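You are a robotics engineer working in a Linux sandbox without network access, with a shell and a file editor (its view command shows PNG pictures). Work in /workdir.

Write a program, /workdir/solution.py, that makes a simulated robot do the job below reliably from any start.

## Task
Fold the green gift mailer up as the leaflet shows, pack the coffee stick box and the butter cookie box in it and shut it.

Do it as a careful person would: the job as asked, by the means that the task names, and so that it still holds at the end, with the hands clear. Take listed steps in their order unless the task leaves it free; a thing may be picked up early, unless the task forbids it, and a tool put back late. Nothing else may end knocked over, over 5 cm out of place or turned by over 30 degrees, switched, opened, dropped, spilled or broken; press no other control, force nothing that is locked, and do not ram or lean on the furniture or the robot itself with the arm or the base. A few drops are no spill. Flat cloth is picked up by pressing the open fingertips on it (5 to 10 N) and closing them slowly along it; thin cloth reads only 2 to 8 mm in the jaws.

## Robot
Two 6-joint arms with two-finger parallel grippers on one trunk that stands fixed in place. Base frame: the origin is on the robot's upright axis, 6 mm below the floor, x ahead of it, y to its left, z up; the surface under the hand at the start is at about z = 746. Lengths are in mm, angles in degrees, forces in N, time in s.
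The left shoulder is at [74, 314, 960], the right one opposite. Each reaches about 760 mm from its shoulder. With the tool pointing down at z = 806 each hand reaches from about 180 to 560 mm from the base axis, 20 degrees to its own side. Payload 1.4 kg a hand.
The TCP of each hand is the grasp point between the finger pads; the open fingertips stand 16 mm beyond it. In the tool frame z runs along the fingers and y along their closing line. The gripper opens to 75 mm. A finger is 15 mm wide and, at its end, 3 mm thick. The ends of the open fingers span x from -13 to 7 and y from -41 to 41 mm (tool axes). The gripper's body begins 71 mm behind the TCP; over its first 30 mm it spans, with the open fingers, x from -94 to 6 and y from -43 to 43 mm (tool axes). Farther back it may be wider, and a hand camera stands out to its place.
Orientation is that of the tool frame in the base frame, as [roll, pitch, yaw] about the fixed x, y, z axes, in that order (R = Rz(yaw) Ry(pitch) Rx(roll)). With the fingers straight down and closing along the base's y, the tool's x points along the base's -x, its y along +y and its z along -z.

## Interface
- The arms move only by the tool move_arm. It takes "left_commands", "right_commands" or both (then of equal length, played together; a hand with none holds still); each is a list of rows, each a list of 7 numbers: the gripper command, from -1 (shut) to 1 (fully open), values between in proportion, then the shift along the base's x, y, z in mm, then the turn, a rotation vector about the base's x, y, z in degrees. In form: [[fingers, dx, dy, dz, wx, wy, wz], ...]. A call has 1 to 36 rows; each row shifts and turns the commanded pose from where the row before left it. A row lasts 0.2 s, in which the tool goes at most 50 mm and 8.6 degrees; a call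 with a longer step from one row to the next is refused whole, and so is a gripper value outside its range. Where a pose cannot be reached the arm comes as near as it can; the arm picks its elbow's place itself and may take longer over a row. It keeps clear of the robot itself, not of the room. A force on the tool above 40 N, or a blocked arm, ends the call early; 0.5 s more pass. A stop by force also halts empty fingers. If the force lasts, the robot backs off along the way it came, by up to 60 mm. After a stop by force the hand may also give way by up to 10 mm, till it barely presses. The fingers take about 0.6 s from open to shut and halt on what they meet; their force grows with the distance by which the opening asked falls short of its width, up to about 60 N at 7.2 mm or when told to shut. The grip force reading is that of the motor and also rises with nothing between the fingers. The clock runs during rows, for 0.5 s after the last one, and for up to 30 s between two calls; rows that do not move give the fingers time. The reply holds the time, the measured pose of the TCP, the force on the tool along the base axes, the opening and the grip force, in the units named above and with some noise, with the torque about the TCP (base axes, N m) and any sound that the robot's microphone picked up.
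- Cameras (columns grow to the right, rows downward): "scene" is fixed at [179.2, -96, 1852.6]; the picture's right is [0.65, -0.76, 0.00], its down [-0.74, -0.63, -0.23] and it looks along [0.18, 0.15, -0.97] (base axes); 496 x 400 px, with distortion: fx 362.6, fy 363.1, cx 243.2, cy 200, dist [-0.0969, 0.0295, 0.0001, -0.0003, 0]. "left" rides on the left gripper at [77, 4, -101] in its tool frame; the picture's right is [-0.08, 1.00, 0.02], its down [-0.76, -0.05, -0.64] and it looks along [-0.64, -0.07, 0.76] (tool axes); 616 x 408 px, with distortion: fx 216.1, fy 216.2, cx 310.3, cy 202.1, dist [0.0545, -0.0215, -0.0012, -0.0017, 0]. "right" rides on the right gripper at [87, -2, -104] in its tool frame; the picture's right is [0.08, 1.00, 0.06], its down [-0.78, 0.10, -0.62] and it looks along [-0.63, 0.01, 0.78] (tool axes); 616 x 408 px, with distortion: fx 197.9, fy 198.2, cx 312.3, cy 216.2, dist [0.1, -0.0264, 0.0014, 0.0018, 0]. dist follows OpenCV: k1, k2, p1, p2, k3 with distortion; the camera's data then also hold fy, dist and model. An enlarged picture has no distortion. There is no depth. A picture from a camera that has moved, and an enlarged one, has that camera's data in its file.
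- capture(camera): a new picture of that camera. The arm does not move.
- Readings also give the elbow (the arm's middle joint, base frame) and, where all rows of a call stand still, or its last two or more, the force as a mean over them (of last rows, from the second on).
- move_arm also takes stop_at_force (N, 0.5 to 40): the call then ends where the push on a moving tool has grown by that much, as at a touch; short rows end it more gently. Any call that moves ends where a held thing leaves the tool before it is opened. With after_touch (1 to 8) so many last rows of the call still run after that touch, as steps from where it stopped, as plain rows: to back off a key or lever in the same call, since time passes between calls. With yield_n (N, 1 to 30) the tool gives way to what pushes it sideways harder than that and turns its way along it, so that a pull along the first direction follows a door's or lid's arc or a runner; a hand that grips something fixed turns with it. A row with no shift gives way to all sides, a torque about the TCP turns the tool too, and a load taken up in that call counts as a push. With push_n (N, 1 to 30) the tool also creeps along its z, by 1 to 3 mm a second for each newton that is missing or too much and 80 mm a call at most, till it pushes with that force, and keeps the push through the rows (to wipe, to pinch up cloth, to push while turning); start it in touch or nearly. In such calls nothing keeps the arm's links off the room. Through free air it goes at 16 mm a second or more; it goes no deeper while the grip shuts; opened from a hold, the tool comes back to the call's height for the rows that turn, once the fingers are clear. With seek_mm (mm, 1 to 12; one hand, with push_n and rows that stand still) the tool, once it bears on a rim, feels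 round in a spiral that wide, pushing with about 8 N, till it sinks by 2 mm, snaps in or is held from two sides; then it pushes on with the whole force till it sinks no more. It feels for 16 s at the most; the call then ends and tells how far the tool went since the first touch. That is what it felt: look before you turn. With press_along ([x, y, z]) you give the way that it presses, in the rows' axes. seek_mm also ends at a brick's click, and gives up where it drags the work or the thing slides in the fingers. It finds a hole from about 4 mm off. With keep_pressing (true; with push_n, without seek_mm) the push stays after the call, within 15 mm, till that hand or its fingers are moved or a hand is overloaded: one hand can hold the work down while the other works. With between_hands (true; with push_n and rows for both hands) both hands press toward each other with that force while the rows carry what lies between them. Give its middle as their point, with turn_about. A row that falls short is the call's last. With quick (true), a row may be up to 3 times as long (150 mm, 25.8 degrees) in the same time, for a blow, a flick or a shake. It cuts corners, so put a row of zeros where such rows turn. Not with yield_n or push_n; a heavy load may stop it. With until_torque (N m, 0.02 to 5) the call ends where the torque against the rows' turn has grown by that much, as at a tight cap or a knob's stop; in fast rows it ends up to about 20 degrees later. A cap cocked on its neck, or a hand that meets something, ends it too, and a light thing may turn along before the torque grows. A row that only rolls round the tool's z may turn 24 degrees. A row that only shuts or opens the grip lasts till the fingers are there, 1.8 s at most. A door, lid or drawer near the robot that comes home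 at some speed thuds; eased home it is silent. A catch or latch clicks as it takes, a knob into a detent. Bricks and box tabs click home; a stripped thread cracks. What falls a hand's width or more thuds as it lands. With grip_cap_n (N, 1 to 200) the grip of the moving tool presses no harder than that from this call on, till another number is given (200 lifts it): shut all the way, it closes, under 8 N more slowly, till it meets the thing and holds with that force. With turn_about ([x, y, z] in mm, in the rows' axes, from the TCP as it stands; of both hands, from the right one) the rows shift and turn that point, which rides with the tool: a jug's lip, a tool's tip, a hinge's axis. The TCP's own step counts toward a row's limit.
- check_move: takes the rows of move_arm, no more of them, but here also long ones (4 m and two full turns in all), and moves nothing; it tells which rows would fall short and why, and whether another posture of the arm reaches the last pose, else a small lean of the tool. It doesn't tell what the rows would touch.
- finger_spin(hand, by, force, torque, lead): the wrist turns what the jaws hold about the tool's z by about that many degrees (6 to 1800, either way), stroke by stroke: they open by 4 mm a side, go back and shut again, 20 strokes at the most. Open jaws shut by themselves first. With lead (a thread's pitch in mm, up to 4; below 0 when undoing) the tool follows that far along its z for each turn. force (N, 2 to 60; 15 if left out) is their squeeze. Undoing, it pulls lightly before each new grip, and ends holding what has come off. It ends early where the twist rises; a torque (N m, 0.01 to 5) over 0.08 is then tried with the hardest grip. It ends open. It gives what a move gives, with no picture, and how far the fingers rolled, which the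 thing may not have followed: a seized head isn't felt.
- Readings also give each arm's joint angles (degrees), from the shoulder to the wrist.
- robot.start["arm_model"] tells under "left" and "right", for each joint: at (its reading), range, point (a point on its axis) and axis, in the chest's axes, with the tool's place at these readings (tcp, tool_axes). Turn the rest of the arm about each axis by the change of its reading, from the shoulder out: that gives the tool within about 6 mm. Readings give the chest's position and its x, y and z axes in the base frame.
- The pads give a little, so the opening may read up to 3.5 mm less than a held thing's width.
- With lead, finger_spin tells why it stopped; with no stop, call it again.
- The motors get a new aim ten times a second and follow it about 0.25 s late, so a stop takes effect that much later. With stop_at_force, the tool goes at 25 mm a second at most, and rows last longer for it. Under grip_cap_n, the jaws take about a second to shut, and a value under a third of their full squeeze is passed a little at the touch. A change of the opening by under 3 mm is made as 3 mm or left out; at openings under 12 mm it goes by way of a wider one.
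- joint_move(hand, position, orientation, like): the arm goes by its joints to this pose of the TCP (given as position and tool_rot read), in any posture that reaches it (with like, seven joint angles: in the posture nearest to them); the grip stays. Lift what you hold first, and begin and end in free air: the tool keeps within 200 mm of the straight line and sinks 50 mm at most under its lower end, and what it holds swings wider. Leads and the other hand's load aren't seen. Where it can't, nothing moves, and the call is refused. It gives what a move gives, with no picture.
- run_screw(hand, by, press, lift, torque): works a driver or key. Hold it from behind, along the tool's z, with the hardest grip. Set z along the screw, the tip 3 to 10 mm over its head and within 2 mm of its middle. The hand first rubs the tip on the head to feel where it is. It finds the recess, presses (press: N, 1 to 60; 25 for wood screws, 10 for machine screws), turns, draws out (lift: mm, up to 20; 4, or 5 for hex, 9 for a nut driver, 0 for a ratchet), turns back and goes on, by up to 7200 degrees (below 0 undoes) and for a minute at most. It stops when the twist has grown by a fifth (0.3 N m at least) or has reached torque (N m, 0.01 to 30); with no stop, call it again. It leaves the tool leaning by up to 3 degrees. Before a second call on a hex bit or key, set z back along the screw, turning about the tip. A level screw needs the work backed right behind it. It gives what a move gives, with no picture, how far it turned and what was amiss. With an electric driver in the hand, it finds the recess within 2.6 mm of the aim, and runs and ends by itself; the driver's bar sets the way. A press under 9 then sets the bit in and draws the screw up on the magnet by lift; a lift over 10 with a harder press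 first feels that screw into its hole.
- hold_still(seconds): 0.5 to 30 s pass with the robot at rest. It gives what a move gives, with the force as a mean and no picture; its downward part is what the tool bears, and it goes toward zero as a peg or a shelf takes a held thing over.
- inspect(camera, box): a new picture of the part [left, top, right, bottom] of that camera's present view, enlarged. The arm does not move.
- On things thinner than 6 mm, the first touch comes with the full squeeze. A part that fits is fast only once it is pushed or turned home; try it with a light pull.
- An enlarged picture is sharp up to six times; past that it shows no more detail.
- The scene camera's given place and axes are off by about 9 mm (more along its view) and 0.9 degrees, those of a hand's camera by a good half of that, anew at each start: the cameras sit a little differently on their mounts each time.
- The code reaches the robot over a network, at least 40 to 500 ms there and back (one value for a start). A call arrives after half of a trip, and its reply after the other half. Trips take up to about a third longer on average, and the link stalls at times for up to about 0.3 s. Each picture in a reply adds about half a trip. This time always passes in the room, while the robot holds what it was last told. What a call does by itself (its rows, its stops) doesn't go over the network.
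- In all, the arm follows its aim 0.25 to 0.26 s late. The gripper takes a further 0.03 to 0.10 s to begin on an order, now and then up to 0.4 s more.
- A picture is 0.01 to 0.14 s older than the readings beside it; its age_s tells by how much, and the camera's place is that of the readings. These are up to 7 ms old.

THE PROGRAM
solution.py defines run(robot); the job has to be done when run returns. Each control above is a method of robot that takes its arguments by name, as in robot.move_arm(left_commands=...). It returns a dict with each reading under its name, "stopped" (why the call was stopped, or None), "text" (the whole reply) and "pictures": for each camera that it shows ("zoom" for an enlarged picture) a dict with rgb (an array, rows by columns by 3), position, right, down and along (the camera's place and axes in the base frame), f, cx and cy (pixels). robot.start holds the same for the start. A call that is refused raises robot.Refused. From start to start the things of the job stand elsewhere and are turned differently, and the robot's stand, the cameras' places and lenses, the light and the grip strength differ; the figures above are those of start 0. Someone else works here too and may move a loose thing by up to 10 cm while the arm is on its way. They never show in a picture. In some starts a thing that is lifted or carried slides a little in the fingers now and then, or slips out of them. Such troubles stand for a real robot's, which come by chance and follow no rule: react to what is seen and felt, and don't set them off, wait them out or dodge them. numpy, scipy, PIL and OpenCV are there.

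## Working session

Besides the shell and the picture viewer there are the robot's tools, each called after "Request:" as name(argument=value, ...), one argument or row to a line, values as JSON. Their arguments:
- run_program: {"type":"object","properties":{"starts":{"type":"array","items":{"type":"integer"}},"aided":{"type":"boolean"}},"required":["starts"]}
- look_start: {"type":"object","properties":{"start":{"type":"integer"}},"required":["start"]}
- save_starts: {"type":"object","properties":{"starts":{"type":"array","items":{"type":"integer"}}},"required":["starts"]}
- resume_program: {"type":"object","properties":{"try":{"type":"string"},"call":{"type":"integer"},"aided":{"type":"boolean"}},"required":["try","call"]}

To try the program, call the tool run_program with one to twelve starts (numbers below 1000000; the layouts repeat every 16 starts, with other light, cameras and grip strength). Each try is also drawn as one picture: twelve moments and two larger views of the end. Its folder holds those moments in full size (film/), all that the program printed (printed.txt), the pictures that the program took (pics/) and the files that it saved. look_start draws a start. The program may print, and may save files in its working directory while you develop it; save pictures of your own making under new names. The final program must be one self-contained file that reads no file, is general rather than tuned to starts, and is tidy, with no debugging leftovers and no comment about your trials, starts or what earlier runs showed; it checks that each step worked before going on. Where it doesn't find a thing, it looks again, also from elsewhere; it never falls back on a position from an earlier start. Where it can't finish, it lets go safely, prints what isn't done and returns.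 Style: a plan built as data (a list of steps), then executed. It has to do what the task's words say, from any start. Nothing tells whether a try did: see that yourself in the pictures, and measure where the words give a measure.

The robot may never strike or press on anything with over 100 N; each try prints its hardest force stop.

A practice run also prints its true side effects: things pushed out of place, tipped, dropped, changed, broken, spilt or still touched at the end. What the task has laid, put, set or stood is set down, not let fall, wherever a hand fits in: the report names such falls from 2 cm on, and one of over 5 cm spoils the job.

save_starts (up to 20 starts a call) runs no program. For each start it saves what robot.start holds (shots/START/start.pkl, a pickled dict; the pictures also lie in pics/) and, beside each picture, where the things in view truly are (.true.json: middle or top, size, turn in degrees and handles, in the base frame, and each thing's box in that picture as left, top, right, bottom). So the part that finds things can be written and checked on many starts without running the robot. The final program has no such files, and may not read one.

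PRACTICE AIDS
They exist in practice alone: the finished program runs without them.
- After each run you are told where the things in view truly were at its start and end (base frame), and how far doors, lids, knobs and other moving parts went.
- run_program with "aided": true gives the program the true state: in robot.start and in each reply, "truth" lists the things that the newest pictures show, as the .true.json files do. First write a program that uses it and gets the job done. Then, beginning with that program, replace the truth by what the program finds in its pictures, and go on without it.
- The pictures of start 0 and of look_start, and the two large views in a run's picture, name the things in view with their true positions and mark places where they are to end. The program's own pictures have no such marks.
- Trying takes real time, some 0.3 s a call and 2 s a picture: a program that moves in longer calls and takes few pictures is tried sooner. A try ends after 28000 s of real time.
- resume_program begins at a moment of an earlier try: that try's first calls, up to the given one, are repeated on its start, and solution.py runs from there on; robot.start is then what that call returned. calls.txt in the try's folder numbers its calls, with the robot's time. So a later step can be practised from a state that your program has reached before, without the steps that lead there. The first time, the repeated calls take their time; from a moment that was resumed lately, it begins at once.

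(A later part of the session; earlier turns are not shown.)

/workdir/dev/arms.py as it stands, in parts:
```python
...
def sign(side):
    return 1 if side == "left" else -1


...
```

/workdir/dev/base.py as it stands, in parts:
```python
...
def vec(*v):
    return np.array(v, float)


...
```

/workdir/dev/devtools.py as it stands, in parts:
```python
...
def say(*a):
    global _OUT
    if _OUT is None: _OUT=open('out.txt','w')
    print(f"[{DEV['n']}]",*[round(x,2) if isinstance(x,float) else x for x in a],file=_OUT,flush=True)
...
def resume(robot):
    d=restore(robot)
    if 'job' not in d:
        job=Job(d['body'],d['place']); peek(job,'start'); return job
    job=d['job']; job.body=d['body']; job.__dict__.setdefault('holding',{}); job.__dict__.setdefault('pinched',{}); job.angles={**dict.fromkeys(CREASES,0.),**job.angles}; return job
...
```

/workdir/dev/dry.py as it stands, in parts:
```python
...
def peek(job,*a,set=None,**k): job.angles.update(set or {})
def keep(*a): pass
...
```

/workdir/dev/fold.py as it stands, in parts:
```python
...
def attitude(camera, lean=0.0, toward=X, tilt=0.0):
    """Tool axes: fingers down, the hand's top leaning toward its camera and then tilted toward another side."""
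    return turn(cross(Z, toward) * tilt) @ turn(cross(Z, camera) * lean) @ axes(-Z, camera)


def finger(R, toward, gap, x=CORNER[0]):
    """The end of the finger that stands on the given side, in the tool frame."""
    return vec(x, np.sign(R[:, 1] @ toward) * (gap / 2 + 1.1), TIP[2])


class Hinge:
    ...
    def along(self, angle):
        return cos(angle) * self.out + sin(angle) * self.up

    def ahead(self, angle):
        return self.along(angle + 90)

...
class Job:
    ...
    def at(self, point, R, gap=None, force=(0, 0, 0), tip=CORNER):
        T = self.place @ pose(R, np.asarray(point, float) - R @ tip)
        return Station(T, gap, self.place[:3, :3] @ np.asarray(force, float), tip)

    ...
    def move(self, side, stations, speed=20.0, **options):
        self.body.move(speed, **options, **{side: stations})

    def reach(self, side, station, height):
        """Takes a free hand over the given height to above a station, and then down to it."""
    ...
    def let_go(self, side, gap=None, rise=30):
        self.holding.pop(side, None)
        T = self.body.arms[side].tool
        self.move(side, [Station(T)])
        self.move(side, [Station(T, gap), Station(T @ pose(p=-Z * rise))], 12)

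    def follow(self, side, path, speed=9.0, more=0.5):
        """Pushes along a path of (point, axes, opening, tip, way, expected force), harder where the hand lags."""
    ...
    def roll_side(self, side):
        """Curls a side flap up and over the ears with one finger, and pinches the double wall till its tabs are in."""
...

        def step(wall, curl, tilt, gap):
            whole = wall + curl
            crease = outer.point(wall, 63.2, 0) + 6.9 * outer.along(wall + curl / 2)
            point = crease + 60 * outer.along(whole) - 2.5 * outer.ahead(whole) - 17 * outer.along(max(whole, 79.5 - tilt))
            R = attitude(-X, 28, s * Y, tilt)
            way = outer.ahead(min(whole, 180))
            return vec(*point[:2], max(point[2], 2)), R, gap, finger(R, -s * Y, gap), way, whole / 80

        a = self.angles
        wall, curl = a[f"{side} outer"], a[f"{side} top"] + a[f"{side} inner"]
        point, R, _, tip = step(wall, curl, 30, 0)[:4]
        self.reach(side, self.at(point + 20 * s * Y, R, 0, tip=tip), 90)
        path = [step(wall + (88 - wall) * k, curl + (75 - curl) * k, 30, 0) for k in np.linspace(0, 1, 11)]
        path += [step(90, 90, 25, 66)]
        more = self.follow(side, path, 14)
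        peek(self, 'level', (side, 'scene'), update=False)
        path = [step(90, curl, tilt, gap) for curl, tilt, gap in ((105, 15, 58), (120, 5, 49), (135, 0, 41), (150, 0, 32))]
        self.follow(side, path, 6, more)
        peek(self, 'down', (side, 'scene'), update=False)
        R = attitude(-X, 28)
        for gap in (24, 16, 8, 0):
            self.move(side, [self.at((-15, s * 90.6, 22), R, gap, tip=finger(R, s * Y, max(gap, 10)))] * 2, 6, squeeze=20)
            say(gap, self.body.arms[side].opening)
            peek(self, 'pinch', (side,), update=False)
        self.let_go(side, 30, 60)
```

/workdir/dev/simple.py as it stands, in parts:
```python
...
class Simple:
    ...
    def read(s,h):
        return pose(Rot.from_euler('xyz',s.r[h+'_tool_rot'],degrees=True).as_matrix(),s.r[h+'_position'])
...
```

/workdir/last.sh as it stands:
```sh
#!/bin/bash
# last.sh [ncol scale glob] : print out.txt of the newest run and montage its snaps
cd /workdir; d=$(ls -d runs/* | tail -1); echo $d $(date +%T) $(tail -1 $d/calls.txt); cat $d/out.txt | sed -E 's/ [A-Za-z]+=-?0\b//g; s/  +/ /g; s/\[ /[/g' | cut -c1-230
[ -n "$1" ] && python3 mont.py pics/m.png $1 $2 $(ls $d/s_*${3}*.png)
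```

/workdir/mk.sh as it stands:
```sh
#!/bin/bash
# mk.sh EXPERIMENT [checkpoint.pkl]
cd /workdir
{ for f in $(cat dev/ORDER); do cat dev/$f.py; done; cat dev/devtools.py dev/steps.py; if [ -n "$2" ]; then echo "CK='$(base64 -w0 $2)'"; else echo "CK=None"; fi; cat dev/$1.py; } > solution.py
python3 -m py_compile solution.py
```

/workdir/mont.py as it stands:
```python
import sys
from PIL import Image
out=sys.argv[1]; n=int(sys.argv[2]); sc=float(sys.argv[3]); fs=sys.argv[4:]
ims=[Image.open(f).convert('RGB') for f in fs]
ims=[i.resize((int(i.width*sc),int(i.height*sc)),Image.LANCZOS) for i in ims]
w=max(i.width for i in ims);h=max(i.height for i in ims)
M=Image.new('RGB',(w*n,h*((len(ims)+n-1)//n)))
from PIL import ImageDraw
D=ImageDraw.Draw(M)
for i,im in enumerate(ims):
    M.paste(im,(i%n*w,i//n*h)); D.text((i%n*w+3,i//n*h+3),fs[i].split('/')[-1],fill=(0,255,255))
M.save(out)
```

View /workdir/pics/m.png

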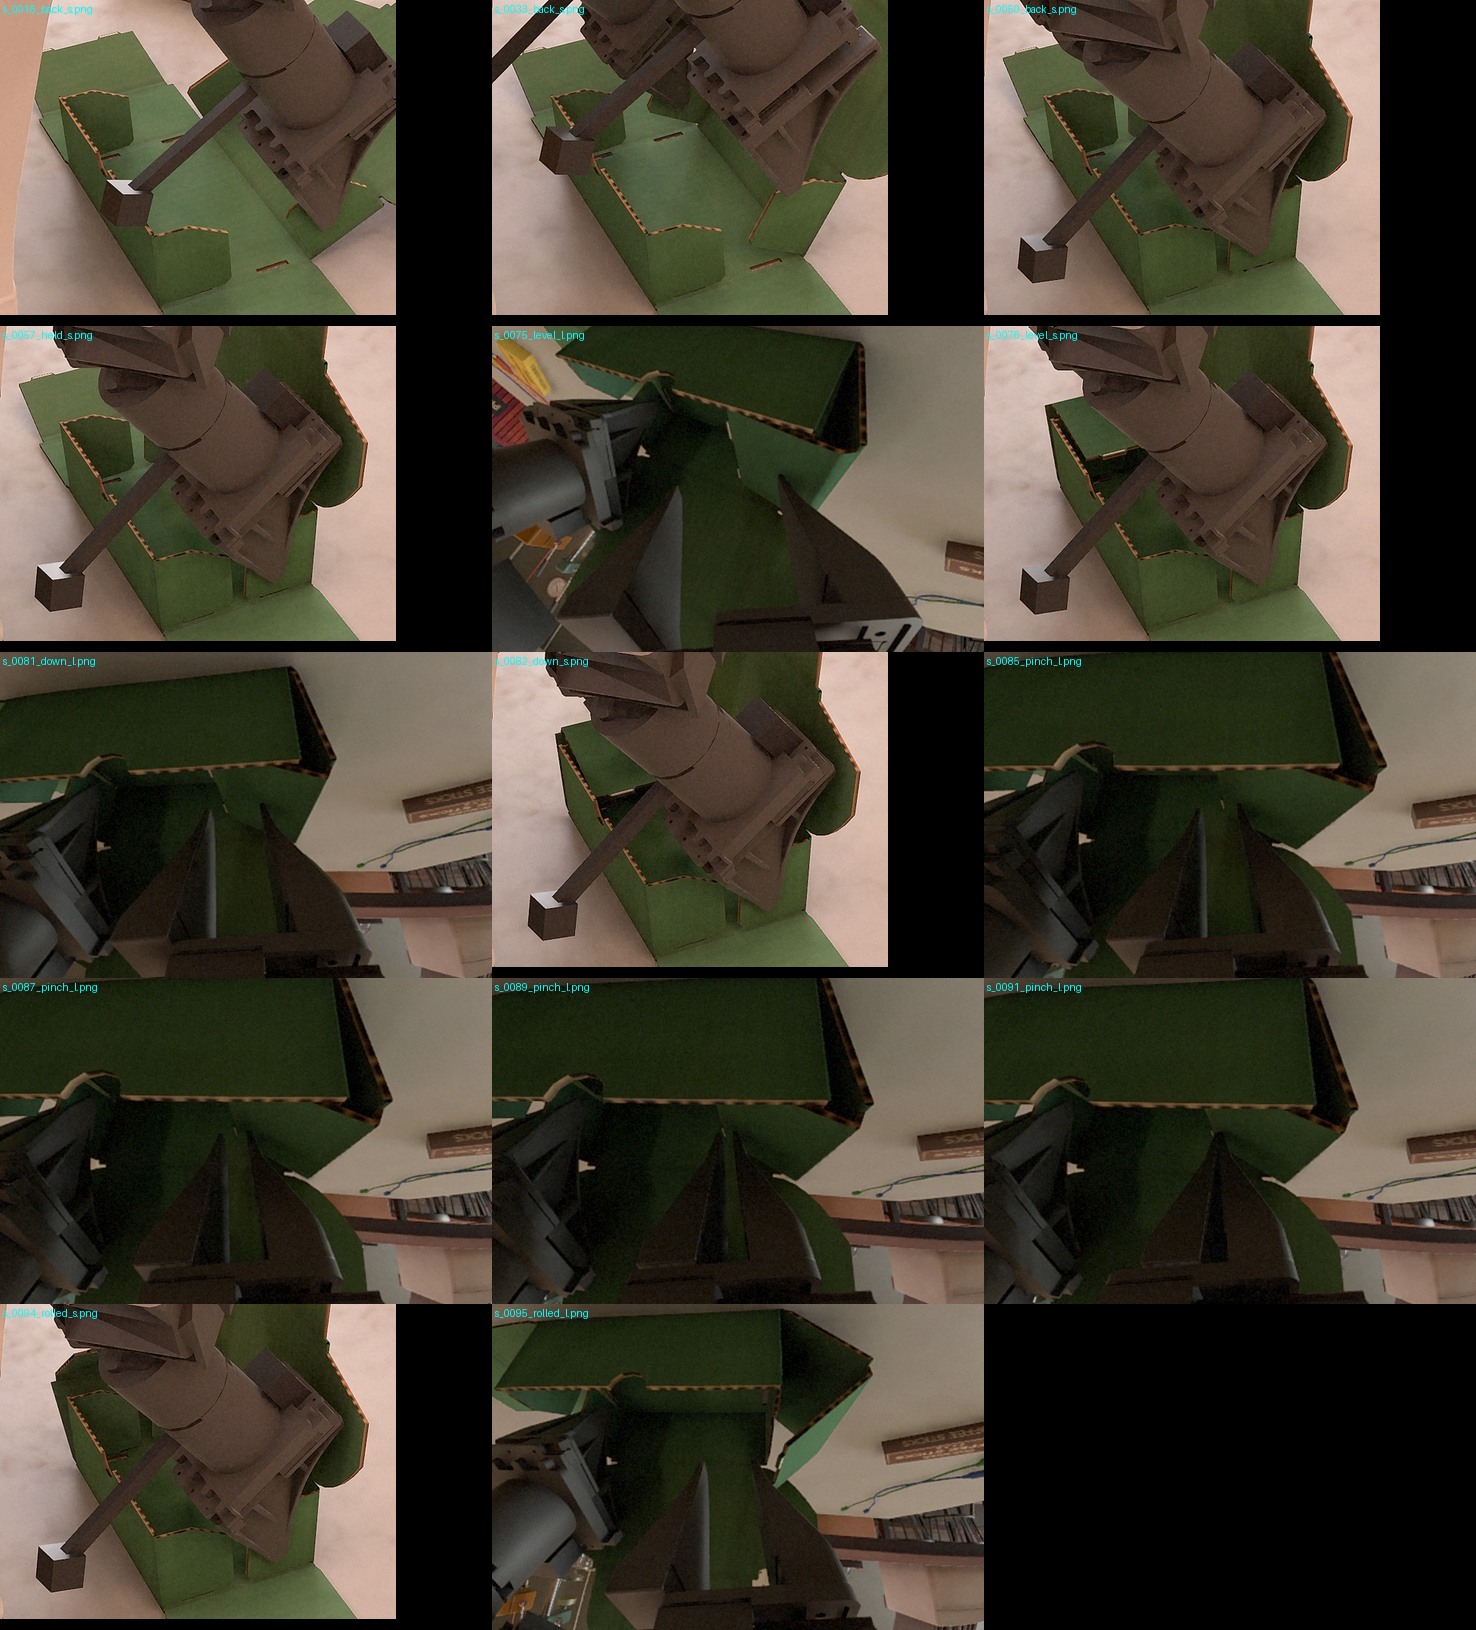

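```bash
cd /workdir && cat dev/dry.py && cat /tmp/d2.py; python3 - <<'E'
import re
s=open('dev/fold.py').read()
s=s.replace("""path = [step(wall + (88 - wall) * k, curl + (75 - curl) * k, 30, 0) for k in np.linspace(0, 1, 11)]
        path += [step(90, 90, 25, 66)]""","""path = [step(wall + (84 - wall) * k, curl + (80 - curl) * k, 30, np.interp(k, (0.25, 0.6), (0, 72))) for k in np.linspace(0, 1, 11)]
        path += [step(88, 92, 25, 66)]""")
open('dev/fold.py','w').write(s)
E
cat > dev/e8.py <<'E'
def main(robot):
    job=resume(robot)
    job.roll_side('left'); peek(job,'rolled',('scene','left')); keep(job,'rolled')
E
./mk.sh e8 runs/034_start15/ck_held.pkl
```

```text
# offline run of manoeuvres with perfect arms; prints the least clearances of each
exec(open('/workdir/dev/off.py').read())
from scipy.spatial import ConvexHull, cKDTree
def surf(P,d=9):
    H=ConvexHull(P,qhull_options='QJ'); out=[]
    for a,b,c in P[H.simplices]:
        n=int(max(np.linalg.norm(a-b),np.linalg.norm(a-c),np.linalg.norm(c-b))/d)+1
        out+=[a+(b-a)*i/n+(c-a)*j/n for i in range(n+1) for j in range(n+1-i)]
    out=np.array(out); _,i=np.unique(np.round(out/4),axis=0,return_index=True); return np.vstack([P,out[i]])
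def blk(xs,ys,zs): return np.array([(x,y,z) for x in xs for y in ys for z in zs],float)
_C={}
def cloud(g):
    g=int(round(g/3)*3)
    if g not in _C:
        hp=hand_pieces(g); cyl=np.array([(-44+30*cos(a),30*sin(a),z) for a in range(0,360,30) for z in(-86,-265)])
        parts=[('rail',hp[0]),('motor',cyl),('cam',blk((72,99),(-14,14),(-120,-90))),('stalk',blk((-15,85),(-6,6),(-124,-112)))]+[('fing',p) for p in hp[2:]]
        S=[surf(p) for _,p in parts]; _C[g]=(np.vstack(S),np.concatenate([[n]*len(s) for (n,_),s in zip(parts,S)]))
    return _C[g]
MIN={}
def low(k,v,info=''):
    if k not in MIN or v<MIN[k][0]: MIN[k]=(v,info)
def panel_dist(P,name,T):
    p=apply(inv(T),P); pn=PANELS[name]
    return np.hypot(np.maximum((p@pn.outward.T-pn.limit).max(1),0),np.maximum(np.abs(p[:,2])-1.5,0))
import inspect as _i
def caller():
    return '/'.join([f.function for f in _i.stack(0)[2:7] if f.function not in('move','play','swing','dry','<module>','<lambda>')][:2])
def fake_play(self,paths,most=None,**o):
    who=caller()
    for k in range(max(map(len,paths.values()))):
        for side,path in paths.items():
            a=self.arms[side]; a.station=path[min(k,len(path)-1)]
            a.sent,a.q=a.order_for(a.station,a.q); a.reading=a.chain.forward(a.q)[0]; a.opening=a.station.gap
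            miss=np.linalg.norm(twist_between(a.reading,a.aim)); tag=f'{side[0]}:{who}'
            qs=a.chain.solve(a.sent,a.q)[0]; m=np.minimum(np.minimum(a.q,qs)-a.chain.low,a.chain.high-np.maximum(a.q,qs))
            low('joint',m.min()-miss,f'{tag} j{m.argmin()}'); low('elbow',a.q[2],tag)
            P,N=cloud(a.opening); W=apply(a.reading,P); C=apply(a.sent,P)
            for Q in (W,C): low('base',np.maximum(Q[:,0]-170,Q[:,2]-860).min(),tag)
            b=self.arms[other(side)]; Pb=cloud(b.opening)[0]
            if np.linalg.norm(a.reading[:3,3]-b.reading[:3,3])<400:
                low('hands',cKDTree(apply(b.reading,Pb)).query(W)[0].min(),tag); low('cmd',cKDTree(apply(b.sent,Pb)).query(C)[0].min(),tag)
            up=P[:,2]<-12; i=W[up,2].argmin(); low('table',W[up,2][i]-JOB.place[2,3],f'{tag} {N[up][i]}')
            F=frames(JOB.place,JOB.angles)
            for n in CREASES:
                if any(JOB.angles.get(x,0)>3 for x in ancestors(n)):
                    moving=any(x in SKIP for x in ancestors(n))
                    if moving and not who.startswith('reach'): continue
                    d=panel_dist(W,n,F[n]); low('own' if moving else 'card',d.min(),f'{tag} {N[d.argmin()]}-{n}')
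Body.play=fake_play; Body.wait=lambda s,t:None
def say(*a): pass
def peek(job,*a,set=None,**k): job.angles.update(set or {})
def keep(*a): pass
def start(x,y=0,h=0,z=745,angles={}):
    global JOB
    class R: start=layout(0)[0]
    JOB=Job(Body(R),pose(turn(Z*h),(x,y,z))); JOB.angles.update(angles); return JOB
LIM=dict(joint=4,elbow=35,base=8,hands=15,cmd=15,table=10,card=8,own=3)
SKIP=()
def dry(name,f,skip=(),all=False):
    global SKIP
    SKIP=skip; MIN.clear(); f()
    print(f'{JOB.place[0,3]:.0f} {name}:','; '.join(f'{k} {v:.0f} ({i})' for k,(v,i) in MIN.items() if all or v<LIM[k]))
exec(open('/workdir/dev/dry.py').read()); exec(open('/workdir/dev/steps.py').read())
for x in (346,380):
    j=start(x,16,-3,750,{'front':88,'left front ear':89,'right front ear':89,'left back ear':100,'right back ear':90,'left inner':13})
    dry('back',lambda:j.raise_back('right'),['back'],1)
    dry('aside',lambda:(j.aside('left'),j.bend('right',{},12,(30,-50))),['right back ear'])
    dry('roll',lambda:j.roll_side('left'),['left outer'],1)
```

Request:
resume_program(
  try="034_start15",
  call=621,
  aided=true,
)

```text
start 15: the program ran to its end; ended at 728 s after 38 calls; force stops 0; side effects: gift mailer right back ear is still touched; gift mailer left inner is still touched; gift mailer lid is still touched; picture: runs/035_start15/film.png
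truly, at the start (base frame, mm): green gift mailer middle [372.0, 36.0, 750.0], turned -97.0 degrees; coffee stick box middle [484.0, 309.0, 758.0], turned -63.0 degrees; green gift mailer inside top [376.0, 35.0, 752.0], turned -97.0 degrees; butter cookie box middle [377.0, -385.0, 758.0], turned -45.0 degrees; green gift mailer right wall top middle [353.0, -118.0, 750.0], turned to 0.0 degrees (shut 90.0, open 0.0); green gift mailer right outer wall middle [357.0, -83.0, 750.0], turned to -0.0 degrees (shut 90.0, open 0.0); green gift mailer right front ear middle [275.0, -62.0, 750.0], turned to -0.0 degrees (shut 90.0, open 0.0); green gift mailer right inner wall middle [349.0, -152.0, 750.0], turned to 0.0 degrees (shut 90.0, open 0.0); green gift mailer right back ear middle [442.0, -83.0, 750.0], turned to 0.0 degrees (shut 90.0, open 0.0); green gift mailer front wall middle [287.0, 46.0, 750.0], turned to 0.0 degrees (shut 90.0, open 0.0); green gift mailer back wall middle [457.0, 25.0, 750.0], turned to -0.0 degrees (shut 90.0, open 0.0); green gift mailer right lid wing middle [528.0, -84.0, 750.0], turned to 0.0 degrees (shut 90.0, open 0.0); green gift mailer left front ear middle [302.0, 154.0, 750.0], turned to -0.0 degrees (shut 90.0, open 0.0); green gift mailer lid middle [540.0, 15.0, 750.0], turned to -0.0 degrees (shut 90.0, open 0.0); green gift mailer left outer wall middle [386.0, 155.0, 750.0], turned to -0.0 degrees (shut 90.0, open 0.0); green gift mailer left inner wall middle [395.0, 223.0, 750.0], turned to 0.0 degrees (shut 90.0, open 0.0)
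truly, at the end (base frame, mm): green gift mailer middle [343.0, 10.0, 750.0], turned -91.0 degrees; coffee stick box middle [484.0, 309.0, 758.0], turned -63.0 degrees; green gift mailer inside top [347.0, 10.0, 752.0], turned -91.0 degrees; butter cookie box middle [377.0, -385.0, 758.0], turned -45.0 degrees; green gift mailer right back ear middle [373.0, -75.0, 782.0], turned to 90.1 degrees (shut 90.0, open 0.0); green gift mailer left inner wall middle [345.0, 91.0, 819.0], turned to 45.0 degrees (shut 90.0, open 0.0); green gift mailer right outer wall middle [341.0, -110.0, 751.0], turned to 0.6 degrees (shut 90.0, open 0.0); green gift mailer right front ear middle [310.0, -75.0, 781.0], turned to 88.6 degrees (shut 90.0, open 0.0); green gift mailer left wall top middle [346.0, 123.0, 810.0], turned to 59.8 degrees (shut 90.0, open 0.0); green gift mailer left front ear middle [314.0, 96.0, 781.0], turned to 88.9 degrees (shut 90.0, open 0.0); green gift mailer left outer wall middle [346.0, 112.0, 779.0], turned to 64.9 degrees (shut 90.0, open 0.0); green gift mailer right wall top middle [340.0, -145.0, 751.0], turned to 0.1 degrees (shut 90.0, open 0.0); green gift mailer back wall middle [399.0, 9.0, 782.0], turned to 87.1 degrees (shut 90.0, open 0.0); green gift mailer left back ear middle [377.0, 95.0, 782.0], turned to 88.9 degrees (shut 90.0, open 0.0); green gift mailer right lid wing middle [403.0, -91.0, 866.0], turned to -1.3 degrees (shut 90.0, open 0.0); green gift mailer front wall middle [288.0, 11.0, 781.0], turned to 87.5 degrees (shut 90.0, open 0.0)
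truly, parts that move: green gift mailer right wall top turns from 90 (shut) to 0 (open) degrees: 0 at the start, 0 to 0.1 on the way, 0.1 at the end; green gift mailer right outer wall turns from 90 (shut) to 0 (open) degrees: -0 at the start, -0 to 1.7 on the way, 0.6 at the end; green gift mailer right front ear turns from 90 (shut) to 0 (open) degrees: -0 at the start, -0 to 88.6 on the way, 88.6 at the end; green gift mailer right inner wall turns from 90 (shut) to 0 (open) degrees: 0 at the start, 0 to 1.4 on the way, 1.3 at the end; green gift mailer right back ear turns from 90 (shut) to 0 (open) degrees: 0 at the start, 0 to 90.1 on the way, 90.1 at the end; green gift mailer front wall turns from 90 (shut) to 0 (open) degrees: 0 at the start, 0 to 87.5 on the way, 87.5 at the end; green gift mailer back wall turns from 90 (shut) to 0 (open) degrees: -0 at the start, -0 to 87.1 on the way, 87.1 at the end; green gift mailer right lid wing turns from 90 (shut) to 0 (open) degrees: 0 at the start, -1.3 to 0.5 on the way, -1.3 at the end
```

```bash
cd /workdir && ./last.sh 3 0.7 _l
```

```text
runs/035_start15 16:04:31 659 727.5 s capture
[6] fol [-15. 205.9 2. ] [0.4 7. 0.7] 0.67 [-3.1 10.4 10.1] 0.0 [28.2 -87.9 16.2]
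[7] fol [-15. 199.7 25.4] [0. 6.2 -5.1] 1.09 [-0.6 2.6 -1.2] 0.0 [28.3 -88.8 16.3]
[8] fol [-15. 188.3 48.7] [0.4 -1.8 -0. ] 2.64 [-1.2 0.9 -1.1] 0.0 [28.3 -88.8 16.3]
[9] fol [-15. 174.6 67.1] [0.8 -4.5 0.5] 2.64 [-0.7 1.4 -1.6] 9.6 [28.3 -88.8 16.3]
[10] fol [-15. 159. 81.2] [0.2 -2.7 0.3] 2.22 [1.3 2. -1. ] 30.7 [28.3 -88.8 16.3]
[11] fol [-15. 141.1 91.6] [0.1 -2.7 0.2] 1.97 [3.8 3.6 -0.8] 51.5 [28.3 -88.8 16.3]
[12] fol [-15. 121.8 97.8] [-0.6 -1.9 -1.1] 1.64 [0.1 2.2 -0.1] 72.3 [28.3 -88.8 16.3]
[13] fol [-15. 102.2 99.8] [-3.8 0.8 -5.1] 1.32 [-1.2 0.2 2.4] 72.3 [28.3 -88.8 16.3]
[14] fol [-15. 83.1 97.7] [-3.4 0.8 -2.7] 0.91 [-3.2 1.8 1.6] 72.5 [28.3 -88.8 16.3]
[15] fol [-15. 65.5 91.9] [-2.4 0.9 -1.9] 0.6 [-1.5 1.2 1.8] 72.5 [28.3 -88.8 16.3]
[16] fol [-15. 50.1 82.8] [-0.9 4.3 -3.2] 0.4 [1.1 2.9 2.2] 72.3 [28.4 -88.9 16.3]
[17] fol [-15. 42.4 70.6] [1.9 0.7 0.7] 0.16 [-1.8 2.8 4.3] 66.6 [28.1 -88.6 16.3]
[19] SNAP level [345.0, 11.0, 750.0] -92.0 0 back=87 Lfe=90 Lbe=90 Louter=90 Ltop=39 Linner=52 Rfe=89 Rbe=89 Router=1 Rwing=-1
[20] fol [-15. 40.3 58.7] [2.9 -1.3 1.7] 0.45 [-2.1 2.2 1.9] 57.7 [28.2 -88.7 16.3]
[21] fol [-15. 43.5 47.3] [2.9 -3.8 2.3] 0.93 [0.7 1.2 1.7] 48.9 [28.2 -88.7 16.3]
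[22] fol [-15. 49.5 37.2] [2. -1.9 0.1] 1.6 [-1.4 1.7 3.3] 41.1 [28.2 -88.7 16.3]
[23] fol [-15. 57.7 29. ] [1.3 -2.3 -0.2] 1.82 [0.2 0.1 1.4] 32.5 [28.2 -88.7 16.3]
[25] SNAP down [345.0, 11.0, 750.0] -92.0 0 front=88 back=87 Lfe=89 Lbe=89 Louter=89 Ltop=92 Linner=56 Rfe=89 Rbe=89 Router=1 Rwing=-1
[27] 24 24.2
[28] SNAP pinch [345.0, 11.0, 750.0] -92.0 0 front=88 back=87 Lfe=90 Lbe=90 Louter=90 Ltop=98 Linner=62 Rfe=89 Rbe=89 Router=1 Rwing=-1
[29] 16 21.8
[30] SNAP pinch [345.0, 11.0, 750.0] -92.0 0 front=88 back=87 Lfe=90 Lbe=90 Louter=90 Ltop=93 Linner=69 Rfe=89 Rbe=89 Router=1 Rwing=-1
[31] 8 20.3
[32] SNAP pinch [345.0, 11.0, 750.0] -92.0 0 front=88 back=87 Lfe=89 Lbe=89 Louter=89 Ltop=90 Linner=74 Rfe=89 Rbe=89 Router=1 Rwing=-1
[33] 0 20.0
[34] SNAP pinch [345.0, 11.0, 750.0] -92.0 0 front=88 back=87 Lfe=89 Lbe=89 Louter=89 Ltop=89 Linner=75 Rfe=89 Rbe=89 Router=1 Rwing=-1
[38] SNAP rolled [343.0, 10.0, 750.0] -91.0 0 front=88 back=87 Lfe=89 Lbe=89 Louter=65 Ltop=60 Linner=45 Rfe=89 Rbe=90 Router=1 Rwing=-1
[38] CHECKPOINT rolled call 38 time 727.3 real 189
[38] END real 189
```

```bash
cd /workdir && python3 mont.py pics/m.png 2 1.2 runs/035_start15/s_0024* runs/035_start15/s_0034* runs/035_start15/s_0025* runs/035_start15/s_0037*
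```

```text
(no output)
```

View /workdir/pics/m.png

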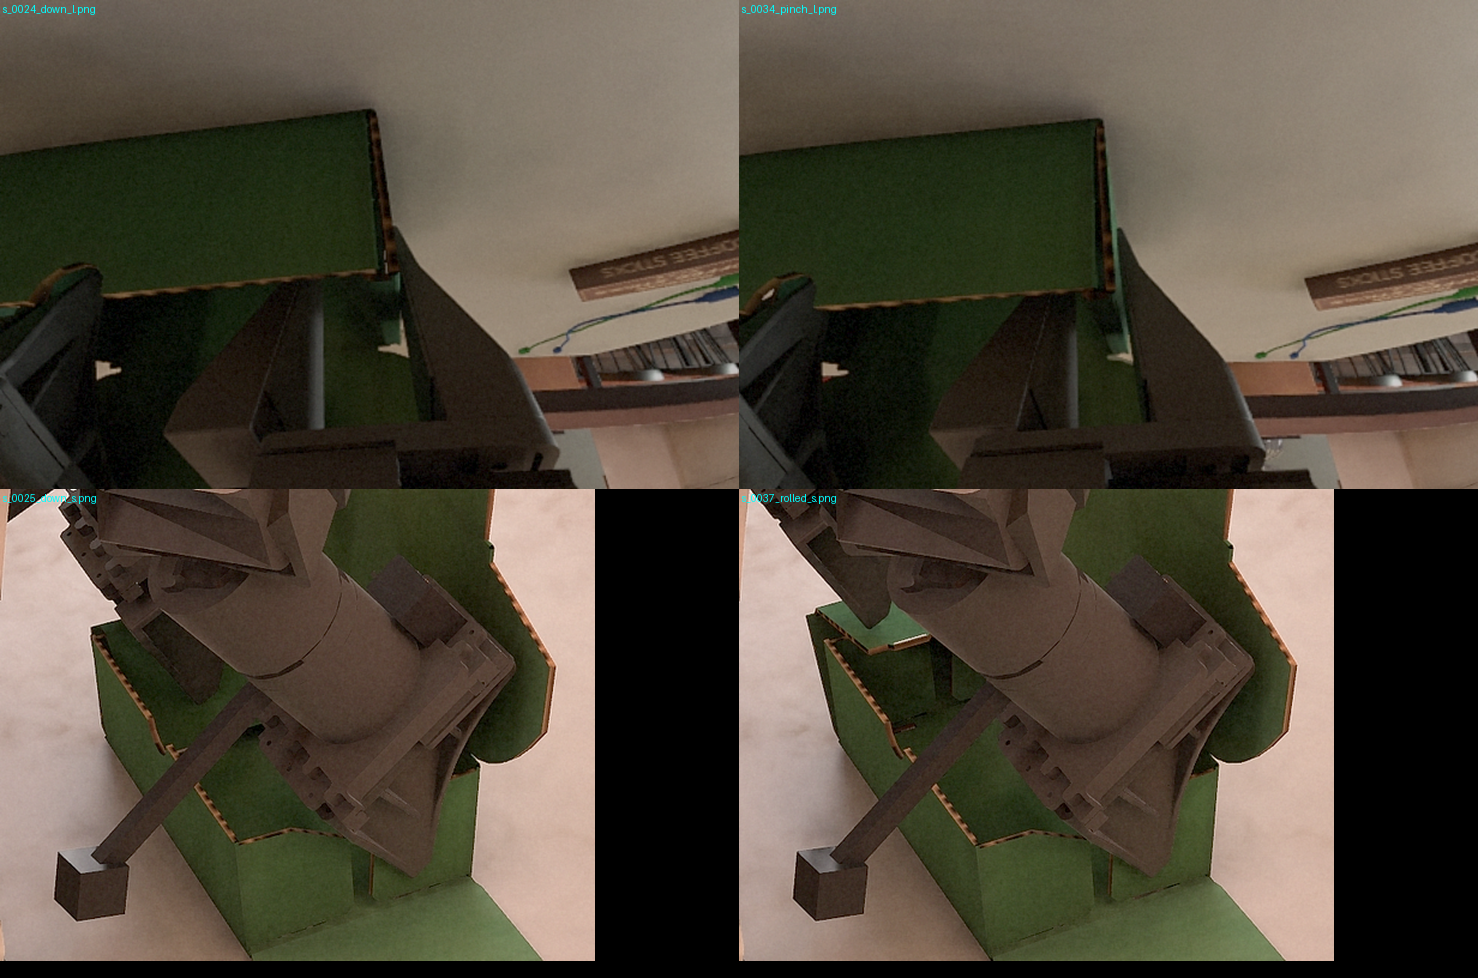

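```bash
cd /workdir && python3 - <<'E'
s=open('dev/fold.py').read()
i=s.index("        R = attitude(-X, 28)\n")
s=s[:i]+'''        for gap, width, tilt, squeeze in ((24, 24, 0, 20), (0, 20, 0, 20), (0, 18, 4, 20), (0, 16, 8, 20), (0, 14, 8, 35), (0, 12, 8, 60), (0, 10, 0, 60), (0, 10, -5, 60)):
            R = attitude(-X, 28, s * Y, tilt)
            self.move(side, [self.at((-15, s * 90.6, 22), R, gap, tip=finger(R, s * Y, width))] * 2, 6, squeeze=squeeze)
            say(gap, tilt, squeeze, self.body.arms[side].opening)
            peek(self, 'pinch', (side, 'scene'), update=False)
        self.let_go(side, 30, 60)
'''
open('dev/fold.py','w').write(s)
E
./mk.sh e8 runs/034_start15/ck_held.pkl
```

```text
(no output)
```

Request:
resume_program(
  try="034_start15",
  call=621,
  aided=true,
)

```text
start 15: the program ran to its end; ended at 732 s after 52 calls; force stops 0; side effects: gift mailer right back ear is still touched; gift mailer left inner is still touched; gift mailer lid is still touched; picture: runs/036_start15/film.png
truly, at the start (base frame, mm): green gift mailer middle [372.0, 36.0, 750.0], turned -97.0 degrees; coffee stick box middle [484.0, 309.0, 758.0], turned -63.0 degrees; green gift mailer inside top [376.0, 35.0, 752.0], turned -97.0 degrees; butter cookie box middle [377.0, -385.0, 758.0], turned -45.0 degrees; green gift mailer right wall top middle [353.0, -118.0, 750.0], turned to 0.0 degrees (shut 90.0, open 0.0); green gift mailer right outer wall middle [357.0, -83.0, 750.0], turned to -0.0 degrees (shut 90.0, open 0.0); green gift mailer right front ear middle [275.0, -62.0, 750.0], turned to -0.0 degrees (shut 90.0, open 0.0); green gift mailer right inner wall middle [349.0, -152.0, 750.0], turned to 0.0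 degrees (shut 90.0, open 0.0); green gift mailer right back ear middle [442.0, -83.0, 750.0], turned to 0.0 degrees (shut 90.0, open 0.0); green gift mailer front wall middle [287.0, 46.0, 750.0], turned to 0.0 degrees (shut 90.0, open 0.0); green gift mailer back wall middle [457.0, 25.0, 750.0], turned to -0.0 degrees (shut 90.0, open 0.0); green gift mailer right lid wing middle [528.0, -84.0, 750.0], turned to 0.0 degrees (shut 90.0, open 0.0); green gift mailer left front ear middle [302.0, 154.0, 750.0], turned to -0.0 degrees (shut 90.0, open 0.0); green gift mailer lid middle [540.0, 15.0, 750.0], turned to -0.0 degrees (shut 90.0, open 0.0); green gift mailer left outer wall middle [386.0, 155.0, 750.0], turned to -0.0 degrees (shut 90.0, open 0.0); green gift mailer left inner wall middle [395.0, 223.0, 750.0], turned to 0.0 degrees (shut 90.0, open 0.0)
truly, at the end (base frame, mm): green gift mailer middle [342.0, 12.0, 750.0], turned -91.0 degrees; coffee stick box middle [484.0, 309.0, 758.0], turned -63.0 degrees; green gift mailer inside top [346.0, 12.0, 752.0], turned -91.0 degrees; butter cookie box middle [377.0, -385.0, 758.0], turned -45.0 degrees; green gift mailer right back ear middle [373.0, -73.0, 782.0], turned to 90.1 degrees (shut 90.0, open 0.0); green gift mailer left inner wall middle [343.0, 98.0, 817.0], turned to 75.3 degrees (shut 90.0, open 0.0); green gift mailer right outer wall middle [340.0, -108.0, 751.0], turned to 0.5 degrees (shut 90.0, open 0.0); green gift mailer right front ear middle [309.0, -73.0, 781.0], turned to 88.6 degrees (shut 90.0, open 0.0); green gift mailer left front ear middle [312.0, 98.0, 782.0], turned to 88.7 degrees (shut 90.0, open 0.0); green gift mailer left wall top middle [344.0, 130.0, 810.0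], turned to 34.7 degrees (shut 90.0, open 0.0); green gift mailer left outer wall middle [344.0, 115.0, 779.0], turned to 61.9 degrees (shut 90.0, open 0.0); green gift mailer right wall top middle [340.0, -143.0, 751.0], turned to 0.1 degrees (shut 90.0, open 0.0); green gift mailer back wall middle [398.0, 11.0, 782.0], turned to 87.1 degrees (shut 90.0, open 0.0); green gift mailer left back ear middle [375.0, 97.0, 782.0], turned to 88.6 degrees (shut 90.0, open 0.0); green gift mailer right lid wing middle [403.0, -89.0, 866.0], turned to -1.5 degrees (shut 90.0, open 0.0); green gift mailer front wall middle [287.0, 13.0, 782.0], turned to 87.6 degrees (shut 90.0, open 0.0)
truly, parts that move: green gift mailer right wall top turns from 90 (shut) to 0 (open) degrees: 0 at the start, 0 to 0.1 on the way, 0.1 at the end; green gift mailer right outer wall turns from 90 (shut) to 0 (open) degrees: -0 at the start, -0 to 0.8 on the way, 0.5 at the end; green gift mailer right front ear turns from 90 (shut) to 0 (open) degrees: -0 at the start, -0 to 88.6 on the way, 88.6 at the end; green gift mailer right inner wall turns from 90 (shut) to 0 (open) degrees: 0 at the start, 0 to 1.3 on the way, 1.3 at the end; green gift mailer right back ear turns from 90 (shut) to 0 (open) degrees: 0 at the start, 0 to 90.1 on the way, 90.1 at the end; green gift mailer front wall turns from 90 (shut) to 0 (open) degrees: 0 at the start, 0 to 87.6 on the way, 87.6 at the end; green gift mailer back wall turns from 90 (shut) to 0 (open) degrees: -0 at the start, -0 to 87.2 on the way, 87.1 at the end; green gift mailer right lid wing turns from 90 (shut) to 0 (open) degrees: 0 at the start, -1.6 to 0 on the way, -1.5 at the end
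```

```bash
cd /workdir && ./last.sh | grep -v fol
```

```text
runs/036_start15 16:08:04 673 732.3 s capture
[17] SNAP level [345.0, 12.0, 750.0] -92.0 0 back=87 Lfe=90 Lbe=90 Louter=90 Ltop=35 Linner=58 Rfe=89 Rbe=89 Router=1 Rwing=-1
[23] SNAP down [345.0, 12.0, 750.0] -92.0 0 front=88 back=87 Lfe=89 Lbe=90 Louter=88 Ltop=46 Linner=104 Rfe=89 Rbe=89 Router=1 Rwing=-1
[25] 24 0 20 22.9
[27] SNAP pinch [345.0, 12.0, 750.0] -92.0 0 front=88 back=87 Lfe=90 Lbe=90 Louter=90 Ltop=45 Linner=116 Rfe=89 Rbe=89 Router=1 Rwing=-1
[28] 0 0 20 13.5
[30] SNAP pinch [345.0, 12.0, 750.0] -92.0 0 front=88 back=87 Lfe=90 Lbe=90 Louter=90 Ltop=48 Linner=126 Rfe=89 Rbe=89 Router=1 Rwing=-1
[31] 0 4 20 9.6
[33] SNAP pinch [345.0, 12.0, 750.0] -92.0 0 front=88 back=87 Lfe=90 Lbe=90 Louter=90 Ltop=56 Linner=122 Rfe=89 Rbe=89 Router=1 Rwing=-1
[34] 0 8 20 11.2
[36] SNAP pinch [345.0, 12.0, 750.0] -93.0 0 front=88 back=87 Lfe=90 Lbe=90 Louter=90 Ltop=56 Linner=121 Rfe=89 Rbe=89 Router=1 Rwing=-1
[37] 0 8 35 10.9
[39] SNAP pinch [345.0, 12.0, 750.0] -93.0 0 front=88 back=87 Lfe=90 Lbe=90 Louter=90 Ltop=56 Linner=121 Rfe=89 Rbe=89 Router=1 Rwing=-1
[40] 0 8 60 10.4
[42] SNAP pinch [345.0, 14.0, 750.0] -93.0 0 front=88 back=87 Lfe=90 Lbe=90 Louter=90 Ltop=57 Linner=121 Rfe=89 Rbe=88 Router=1 Rwing=-1
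[43] 0 0 60 8.3
[45] SNAP pinch [344.0, 16.0, 751.0] -93.0 0 front=88 back=87 Lfe=90 Lbe=90 Louter=90 Ltop=59 Linner=120 Rfe=89 Rbe=88 Router=1 Rwing=-2
[46] 0 -5 60 8.6
[48] SNAP pinch [345.0, 14.0, 752.0] -92.0 1 front=88 back=87 Lfe=90 Lbe=90 Louter=90 Ltop=61 Linner=119 Rfe=89 Rbe=89 Router=1 Rwing=-2
[52] SNAP rolled [342.0, 12.0, 750.0] -91.0 0 front=88 back=87 Lfe=89 Lbe=89 Louter=62 Ltop=35 Linner=75 Rfe=89 Rbe=90 Rwing=-2
[52] CHECKPOINT rolled call 52 time 732.1 real 92
[52] END real 92
```

```bash
cd /workdir && python3 - <<'E'
s=open('dev/fold.py').read()
i=s.index("        def step(wall, curl, tilt, gap):")
s=s[:i]+'''        def step(wall, curl, tilt, gap, overlap=17):
            whole = wall + curl
            crease = outer.point(wall, 63.2, 0) + 6.9 * outer.along(wall + curl / 2)
            point = crease + 60 * outer.along(whole) - 2.5 * outer.ahead(whole) - overlap * outer.along(max(whole, 79.5 - tilt))
            R = attitude(-X, 28, s * Y, tilt)
            way = outer.ahead(min(whole, 180))
            return vec(*point[:2], max(point[2], 2)), R, gap, finger(R, -s * Y, gap), way, whole / 80

        a = self.angles
        wall, curl = a[f"{side} outer"], a[f"{side} top"] + a[f"{side} inner"]
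        point, R, _, tip = step(wall, curl, 30, 0)[:4]
        self.reach(side, self.at(point + 20 * s * Y, R, 0, tip=tip), 90)
        path = [step(wall + (84 - wall) * k, curl + (80 - curl) * k, 30, np.interp(k, (0.25, 0.6), (0, 72)), 17 + 8 * k) for k in np.linspace(0, 1, 11)]
        path += [step(88, 92, 25, 60, 25)]
        more = self.follow(side, path, 14)
        peek(self, 'level', (side, 'scene'), update=False)
        path = [step(90, *row) for row in ((105, 15, 55, 22), (120, 5, 49, 18), (135, 0, 43, 14), (150, 0, 35, 10))]
        self.follow(side, path, 6, more)
        peek(self, 'down', (side, 'scene'), update=False)

    def seat(self, side):
        s = sign(side)

        def pinch(width, tilt, squeeze, press, height=18):
            R = attitude(-X, 28, s * Y, tilt)
            self.move(side, [self.at((-15, s * 90.6, height), R, 0, -press * Z, finger(R, s * Y, width))] * 2, 6, squeeze=squeeze)
            say(width, tilt, squeeze, press, self.body.arms[side].opening, self.tip(side), self.body.reply['text'][-100:])
            peek(self, 'pinch', (side, 'scene'), update=False)
            return self.body.arms[side].opening

        for tilt in (0, 4, 8, 12):
            if pinch(20, tilt, 20, 2) < 13:
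                break
        pinch(10, 0, 20, 2)
        pinch(10, -3, 8, 8)
        pinch(10, -3, 8, 16)
        pinch(10, -3, 8, 22, 12)
        self.let_go(side, 30, 60)
'''
open('dev/fold.py','w').write(s)
E
cat > dev/e8.py <<'E'
def main(robot):
    job=resume(robot)
    job.roll_side('left'); keep(job,'down'); job.seat('left'); peek(job,'rolled',('scene','left')); keep(job,'rolled')
E
./mk.sh e8 runs/034_start15/ck_held.pkl
```

```text
(no output)
```

Request:
resume_program(
  try="034_start15",
  call=621,
  aided=true,
)

```text
start 15: the program ran to its end; ended at 718 s after 22 calls; force stops 0; side effects: gift mailer right back ear is still touched; gift mailer left side is still touched; gift mailer left roll is still touched; gift mailer left inner is still touched; gift mailer lid is still touched; picture: runs/037_start15/film.png
truly, at the start (base frame, mm): green gift mailer middle [372.0, 36.0, 750.0], turned -97.0 degrees; coffee stick box middle [484.0, 309.0, 758.0], turned -63.0 degrees; green gift mailer inside top [376.0, 35.0, 752.0], turned -97.0 degrees; butter cookie box middle [377.0, -385.0, 758.0], turned -45.0 degrees; green gift mailer right wall top middle [353.0, -118.0, 750.0], turned to 0.0 degrees (shut 90.0, open 0.0); green gift mailer right outer wall middle [357.0, -83.0, 750.0], turned to -0.0 degrees (shut 90.0, open 0.0); green gift mailer right front ear middle [275.0, -62.0, 750.0], turned to -0.0 degrees (shut 90.0, open 0.0); green gift mailer right inner wall middle [349.0, -152.0, 750.0], turned to 0.0 degrees (shut 90.0, open 0.0); green gift mailer right back ear middle [442.0, -83.0, 750.0], turned to 0.0 degrees (shut 90.0, open 0.0); green gift mailer front wall middle [287.0, 46.0, 750.0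], turned to 0.0 degrees (shut 90.0, open 0.0); green gift mailer back wall middle [457.0, 25.0, 750.0], turned to -0.0 degrees (shut 90.0, open 0.0); green gift mailer right lid wing middle [528.0, -84.0, 750.0], turned to 0.0 degrees (shut 90.0, open 0.0); green gift mailer left front ear middle [302.0, 154.0, 750.0], turned to -0.0 degrees (shut 90.0, open 0.0); green gift mailer lid middle [540.0, 15.0, 750.0], turned to -0.0 degrees (shut 90.0, open 0.0); green gift mailer left outer wall middle [386.0, 155.0, 750.0], turned to -0.0 degrees (shut 90.0, open 0.0); green gift mailer left inner wall middle [395.0, 223.0, 750.0], turned to 0.0 degrees (shut 90.0, open 0.0)
truly, at the end (base frame, mm): green gift mailer middle [347.0, 9.0, 750.0], turned -93.0 degrees; coffee stick box middle [484.0, 309.0, 758.0], turned -63.0 degrees; green gift mailer inside top [351.0, 9.0, 752.0], turned -93.0 degrees; butter cookie box middle [377.0, -385.0, 758.0], turned -45.0 degrees; green gift mailer right back ear middle [372.0, -78.0, 780.0], turned to 88.8 degrees (shut 90.0, open 0.0); green gift mailer left inner wall middle [350.0, 70.0, 806.0], turned to 125.8 degrees (shut 90.0, open 0.0); green gift mailer left wall top middle [351.0, 97.0, 817.0], turned to -10.3 degrees (shut 90.0, open 0.0); green gift mailer left front ear middle [319.0, 95.0, 781.0], turned to 90.6 degrees (shut 90.0, open 0.0); green gift mailer left outer wall middle [351.0, 97.0, 782.0], turned to 90.4 degrees (shut 90.0, open 0.0); green gift mailer right outer wall middle [342.0, -111.0, 751.0], turned to 0.7 degrees (shut 90.0, open 0.0); green gift mailer right front ear middle [312.0, -75.0, 781.0], turned to 88.6 degrees (shut 90.0, open 0.0); green gift mailer left back ear middle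 [384.0, 78.0, 780.0], turned to 126.2 degrees (shut 90.0, open 0.0); green gift mailer right wall top middle [340.0, -146.0, 751.0], turned to 0.1 degrees (shut 90.0, open 0.0); green gift mailer front wall middle [292.0, 12.0, 781.0], turned to 87.5 degrees (shut 90.0, open 0.0); green gift mailer back wall middle [400.0, 7.0, 782.0], turned to 91.8 degrees (shut 90.0, open 0.0); green gift mailer left lid wing middle [410.0, 106.0, 865.0], turned to -1.2 degrees (shut 90.0, open 0.0)
truly, parts that move: green gift mailer right wall top turns from 90 (shut) to 0 (open) degrees: 0 at the start, 0 to 0.1 on the way, 0.1 at the end; green gift mailer right outer wall turns from 90 (shut) to 0 (open) degrees: -0 at the start, -0 to 0.7 on the way, 0.7 at the end; green gift mailer right front ear turns from 90 (shut) to 0 (open) degrees: -0 at the start, -0 to 88.6 on the way, 88.6 at the end; green gift mailer right inner wall turns from 90 (shut) to 0 (open) degrees: 0 at the start, 0 to 1.3 on the way, 1.3 at the end; green gift mailer right back ear turns from 90 (shut) to 0 (open) degrees: 0 at the start, 0 to 89.1 on the way, 88.8 at the end; green gift mailer front wall turns from 90 (shut) to 0 (open) degrees: 0 at the start, 0 to 87.5 on the way, 87.5 at the end; green gift mailer back wall turns from 90 (shut) to 0 (open) degrees: -0 at the start, -0 to 91.8 on the way, 91.8 at the end; green gift mailer right lid wing turns from 90 (shut) to 0 (open) degrees: 0 at the start, -1.3 to 0 on the way, -1.3 at the end
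```

```bash
cd /workdir && ./last.sh | tail -n +13
```

```text
[15] fol [-15. 50.4 70.6] [-0. 4.1 -3.9] 1.69 [0.6 1.4 1.3] 60.3 [28.4 -88.6 16.2]
[17] SNAP level [345.0, 11.0, 750.0] -92.0 0 back=87 Lfe=89 Lbe=89 Louter=71 Ltop=13 Linner=100 Rfe=89 Rbe=89 Router=1 Rwing=-1
[18] fol [-15. 45.2 60. ] [1.5 1.3 0.1] 1.24 [0.8 1.5 2.2] 54.6 [28.5 -88.7 16.2]
[19] fol [-15. 44.4 47.8] [3.6 -4.6 8. ] 1.44 [-0.4 2.1 3.8] 50.2 [28.3 -88.7 16. ]
[20] fol [-15. 47.3 35.1] [4.7 -8.3 16.4] 3.24 [-4.9 3. 15.7] 48.1 [27.6 -89.8 14.6]
[22] NOTE None {'left hand out of reach, approached as far as the arm can': "row 1 (row 1: the arm would meet the robot's body; short by 4.0 mm and 0.0 degrees)"}
[22] Traceback (most recent call last):
 File "solution.py", line 1074, in run
 try: main(Spy(robot))
 ~~~~^^^^^^^^^^^^
 File "solution.py", line 1149, in main
 job.roll_side('left'); keep(job,'down'); job.seat('left'); peek(job,'rolled',('scene','left')); keep(job,'rolled')
 ~~~~~~~~~~~~~^^^^^^^^
 File "solution.py", line 988, in roll_side
 self.follow(side, path, 6, more)
 ~~~~~~~~~~~^^^^^^^^^^^^^^^^^^^^^
 File "solution.py", line 867, in follow
 self.push(side, self.at(point, R, gap, max(force + more, 0) * way, tip), speed)
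 ~~~~~~~~~^^^^^^^^^^^^^^^^^^^^^^^^^^^^^^^^^^^^^^^^^^^^^^^^^^^^^^^^^^^^^^^^^^^^^^
 File "solution.py", line 855, in push
 self.body.move(speed, **{side: [station]}, **brace)
 ~~~~~~~~~~~~~~^^^^^^^^^^^^^^^^^^^^^^^^^^^^^^^^^^^^^
 File "solution.py", line 542, in move
 self.play({side: path[1:] for side, path in paths.items()}, **({"grip_cap_n": squeeze} if squeeze else {}))
 ~~~~~~~~~^^^^^^^^^^^^^^^^^^^^^^^^^^^^^^^^^^^^^^^^^^^^^^^^^^^^^^^^^^^^^^^^^^^^^^^^^^^^^^^^^^^^^^^^^^^^^^^^^^
 File "solution.py", line 523, in play
 raise Trouble(f"a move ended early: {reply['stopped'] or short[0]}")
<run_path>.Trouble: a move ended early: left hand out of reach, approached as far as the arm can

[22] END real 52
```

```bash
cd /workdir && ls runs/037_start15 runs/037_start15/film; python3 mont.py pics/m.png 2 1.2 runs/037_start15/s_00* $(ls runs/037_start15/film/* | tail -2)
```

```text
runs/037_start15:
calls.txt
film
film.png
log.pkl
out.txt
pics
printed.txt
s_0016_level_l.png
s_0017_level_s.png
solution.py

runs/037_start15/film:
00_695s.png
01_695s.png
02_695s.png
03_695s.png
04_695s.png
05_695s.png
06_718s.png
07_718s.png
08_718s.png
09_718s.png
10_718s.png
11_718s.png
```

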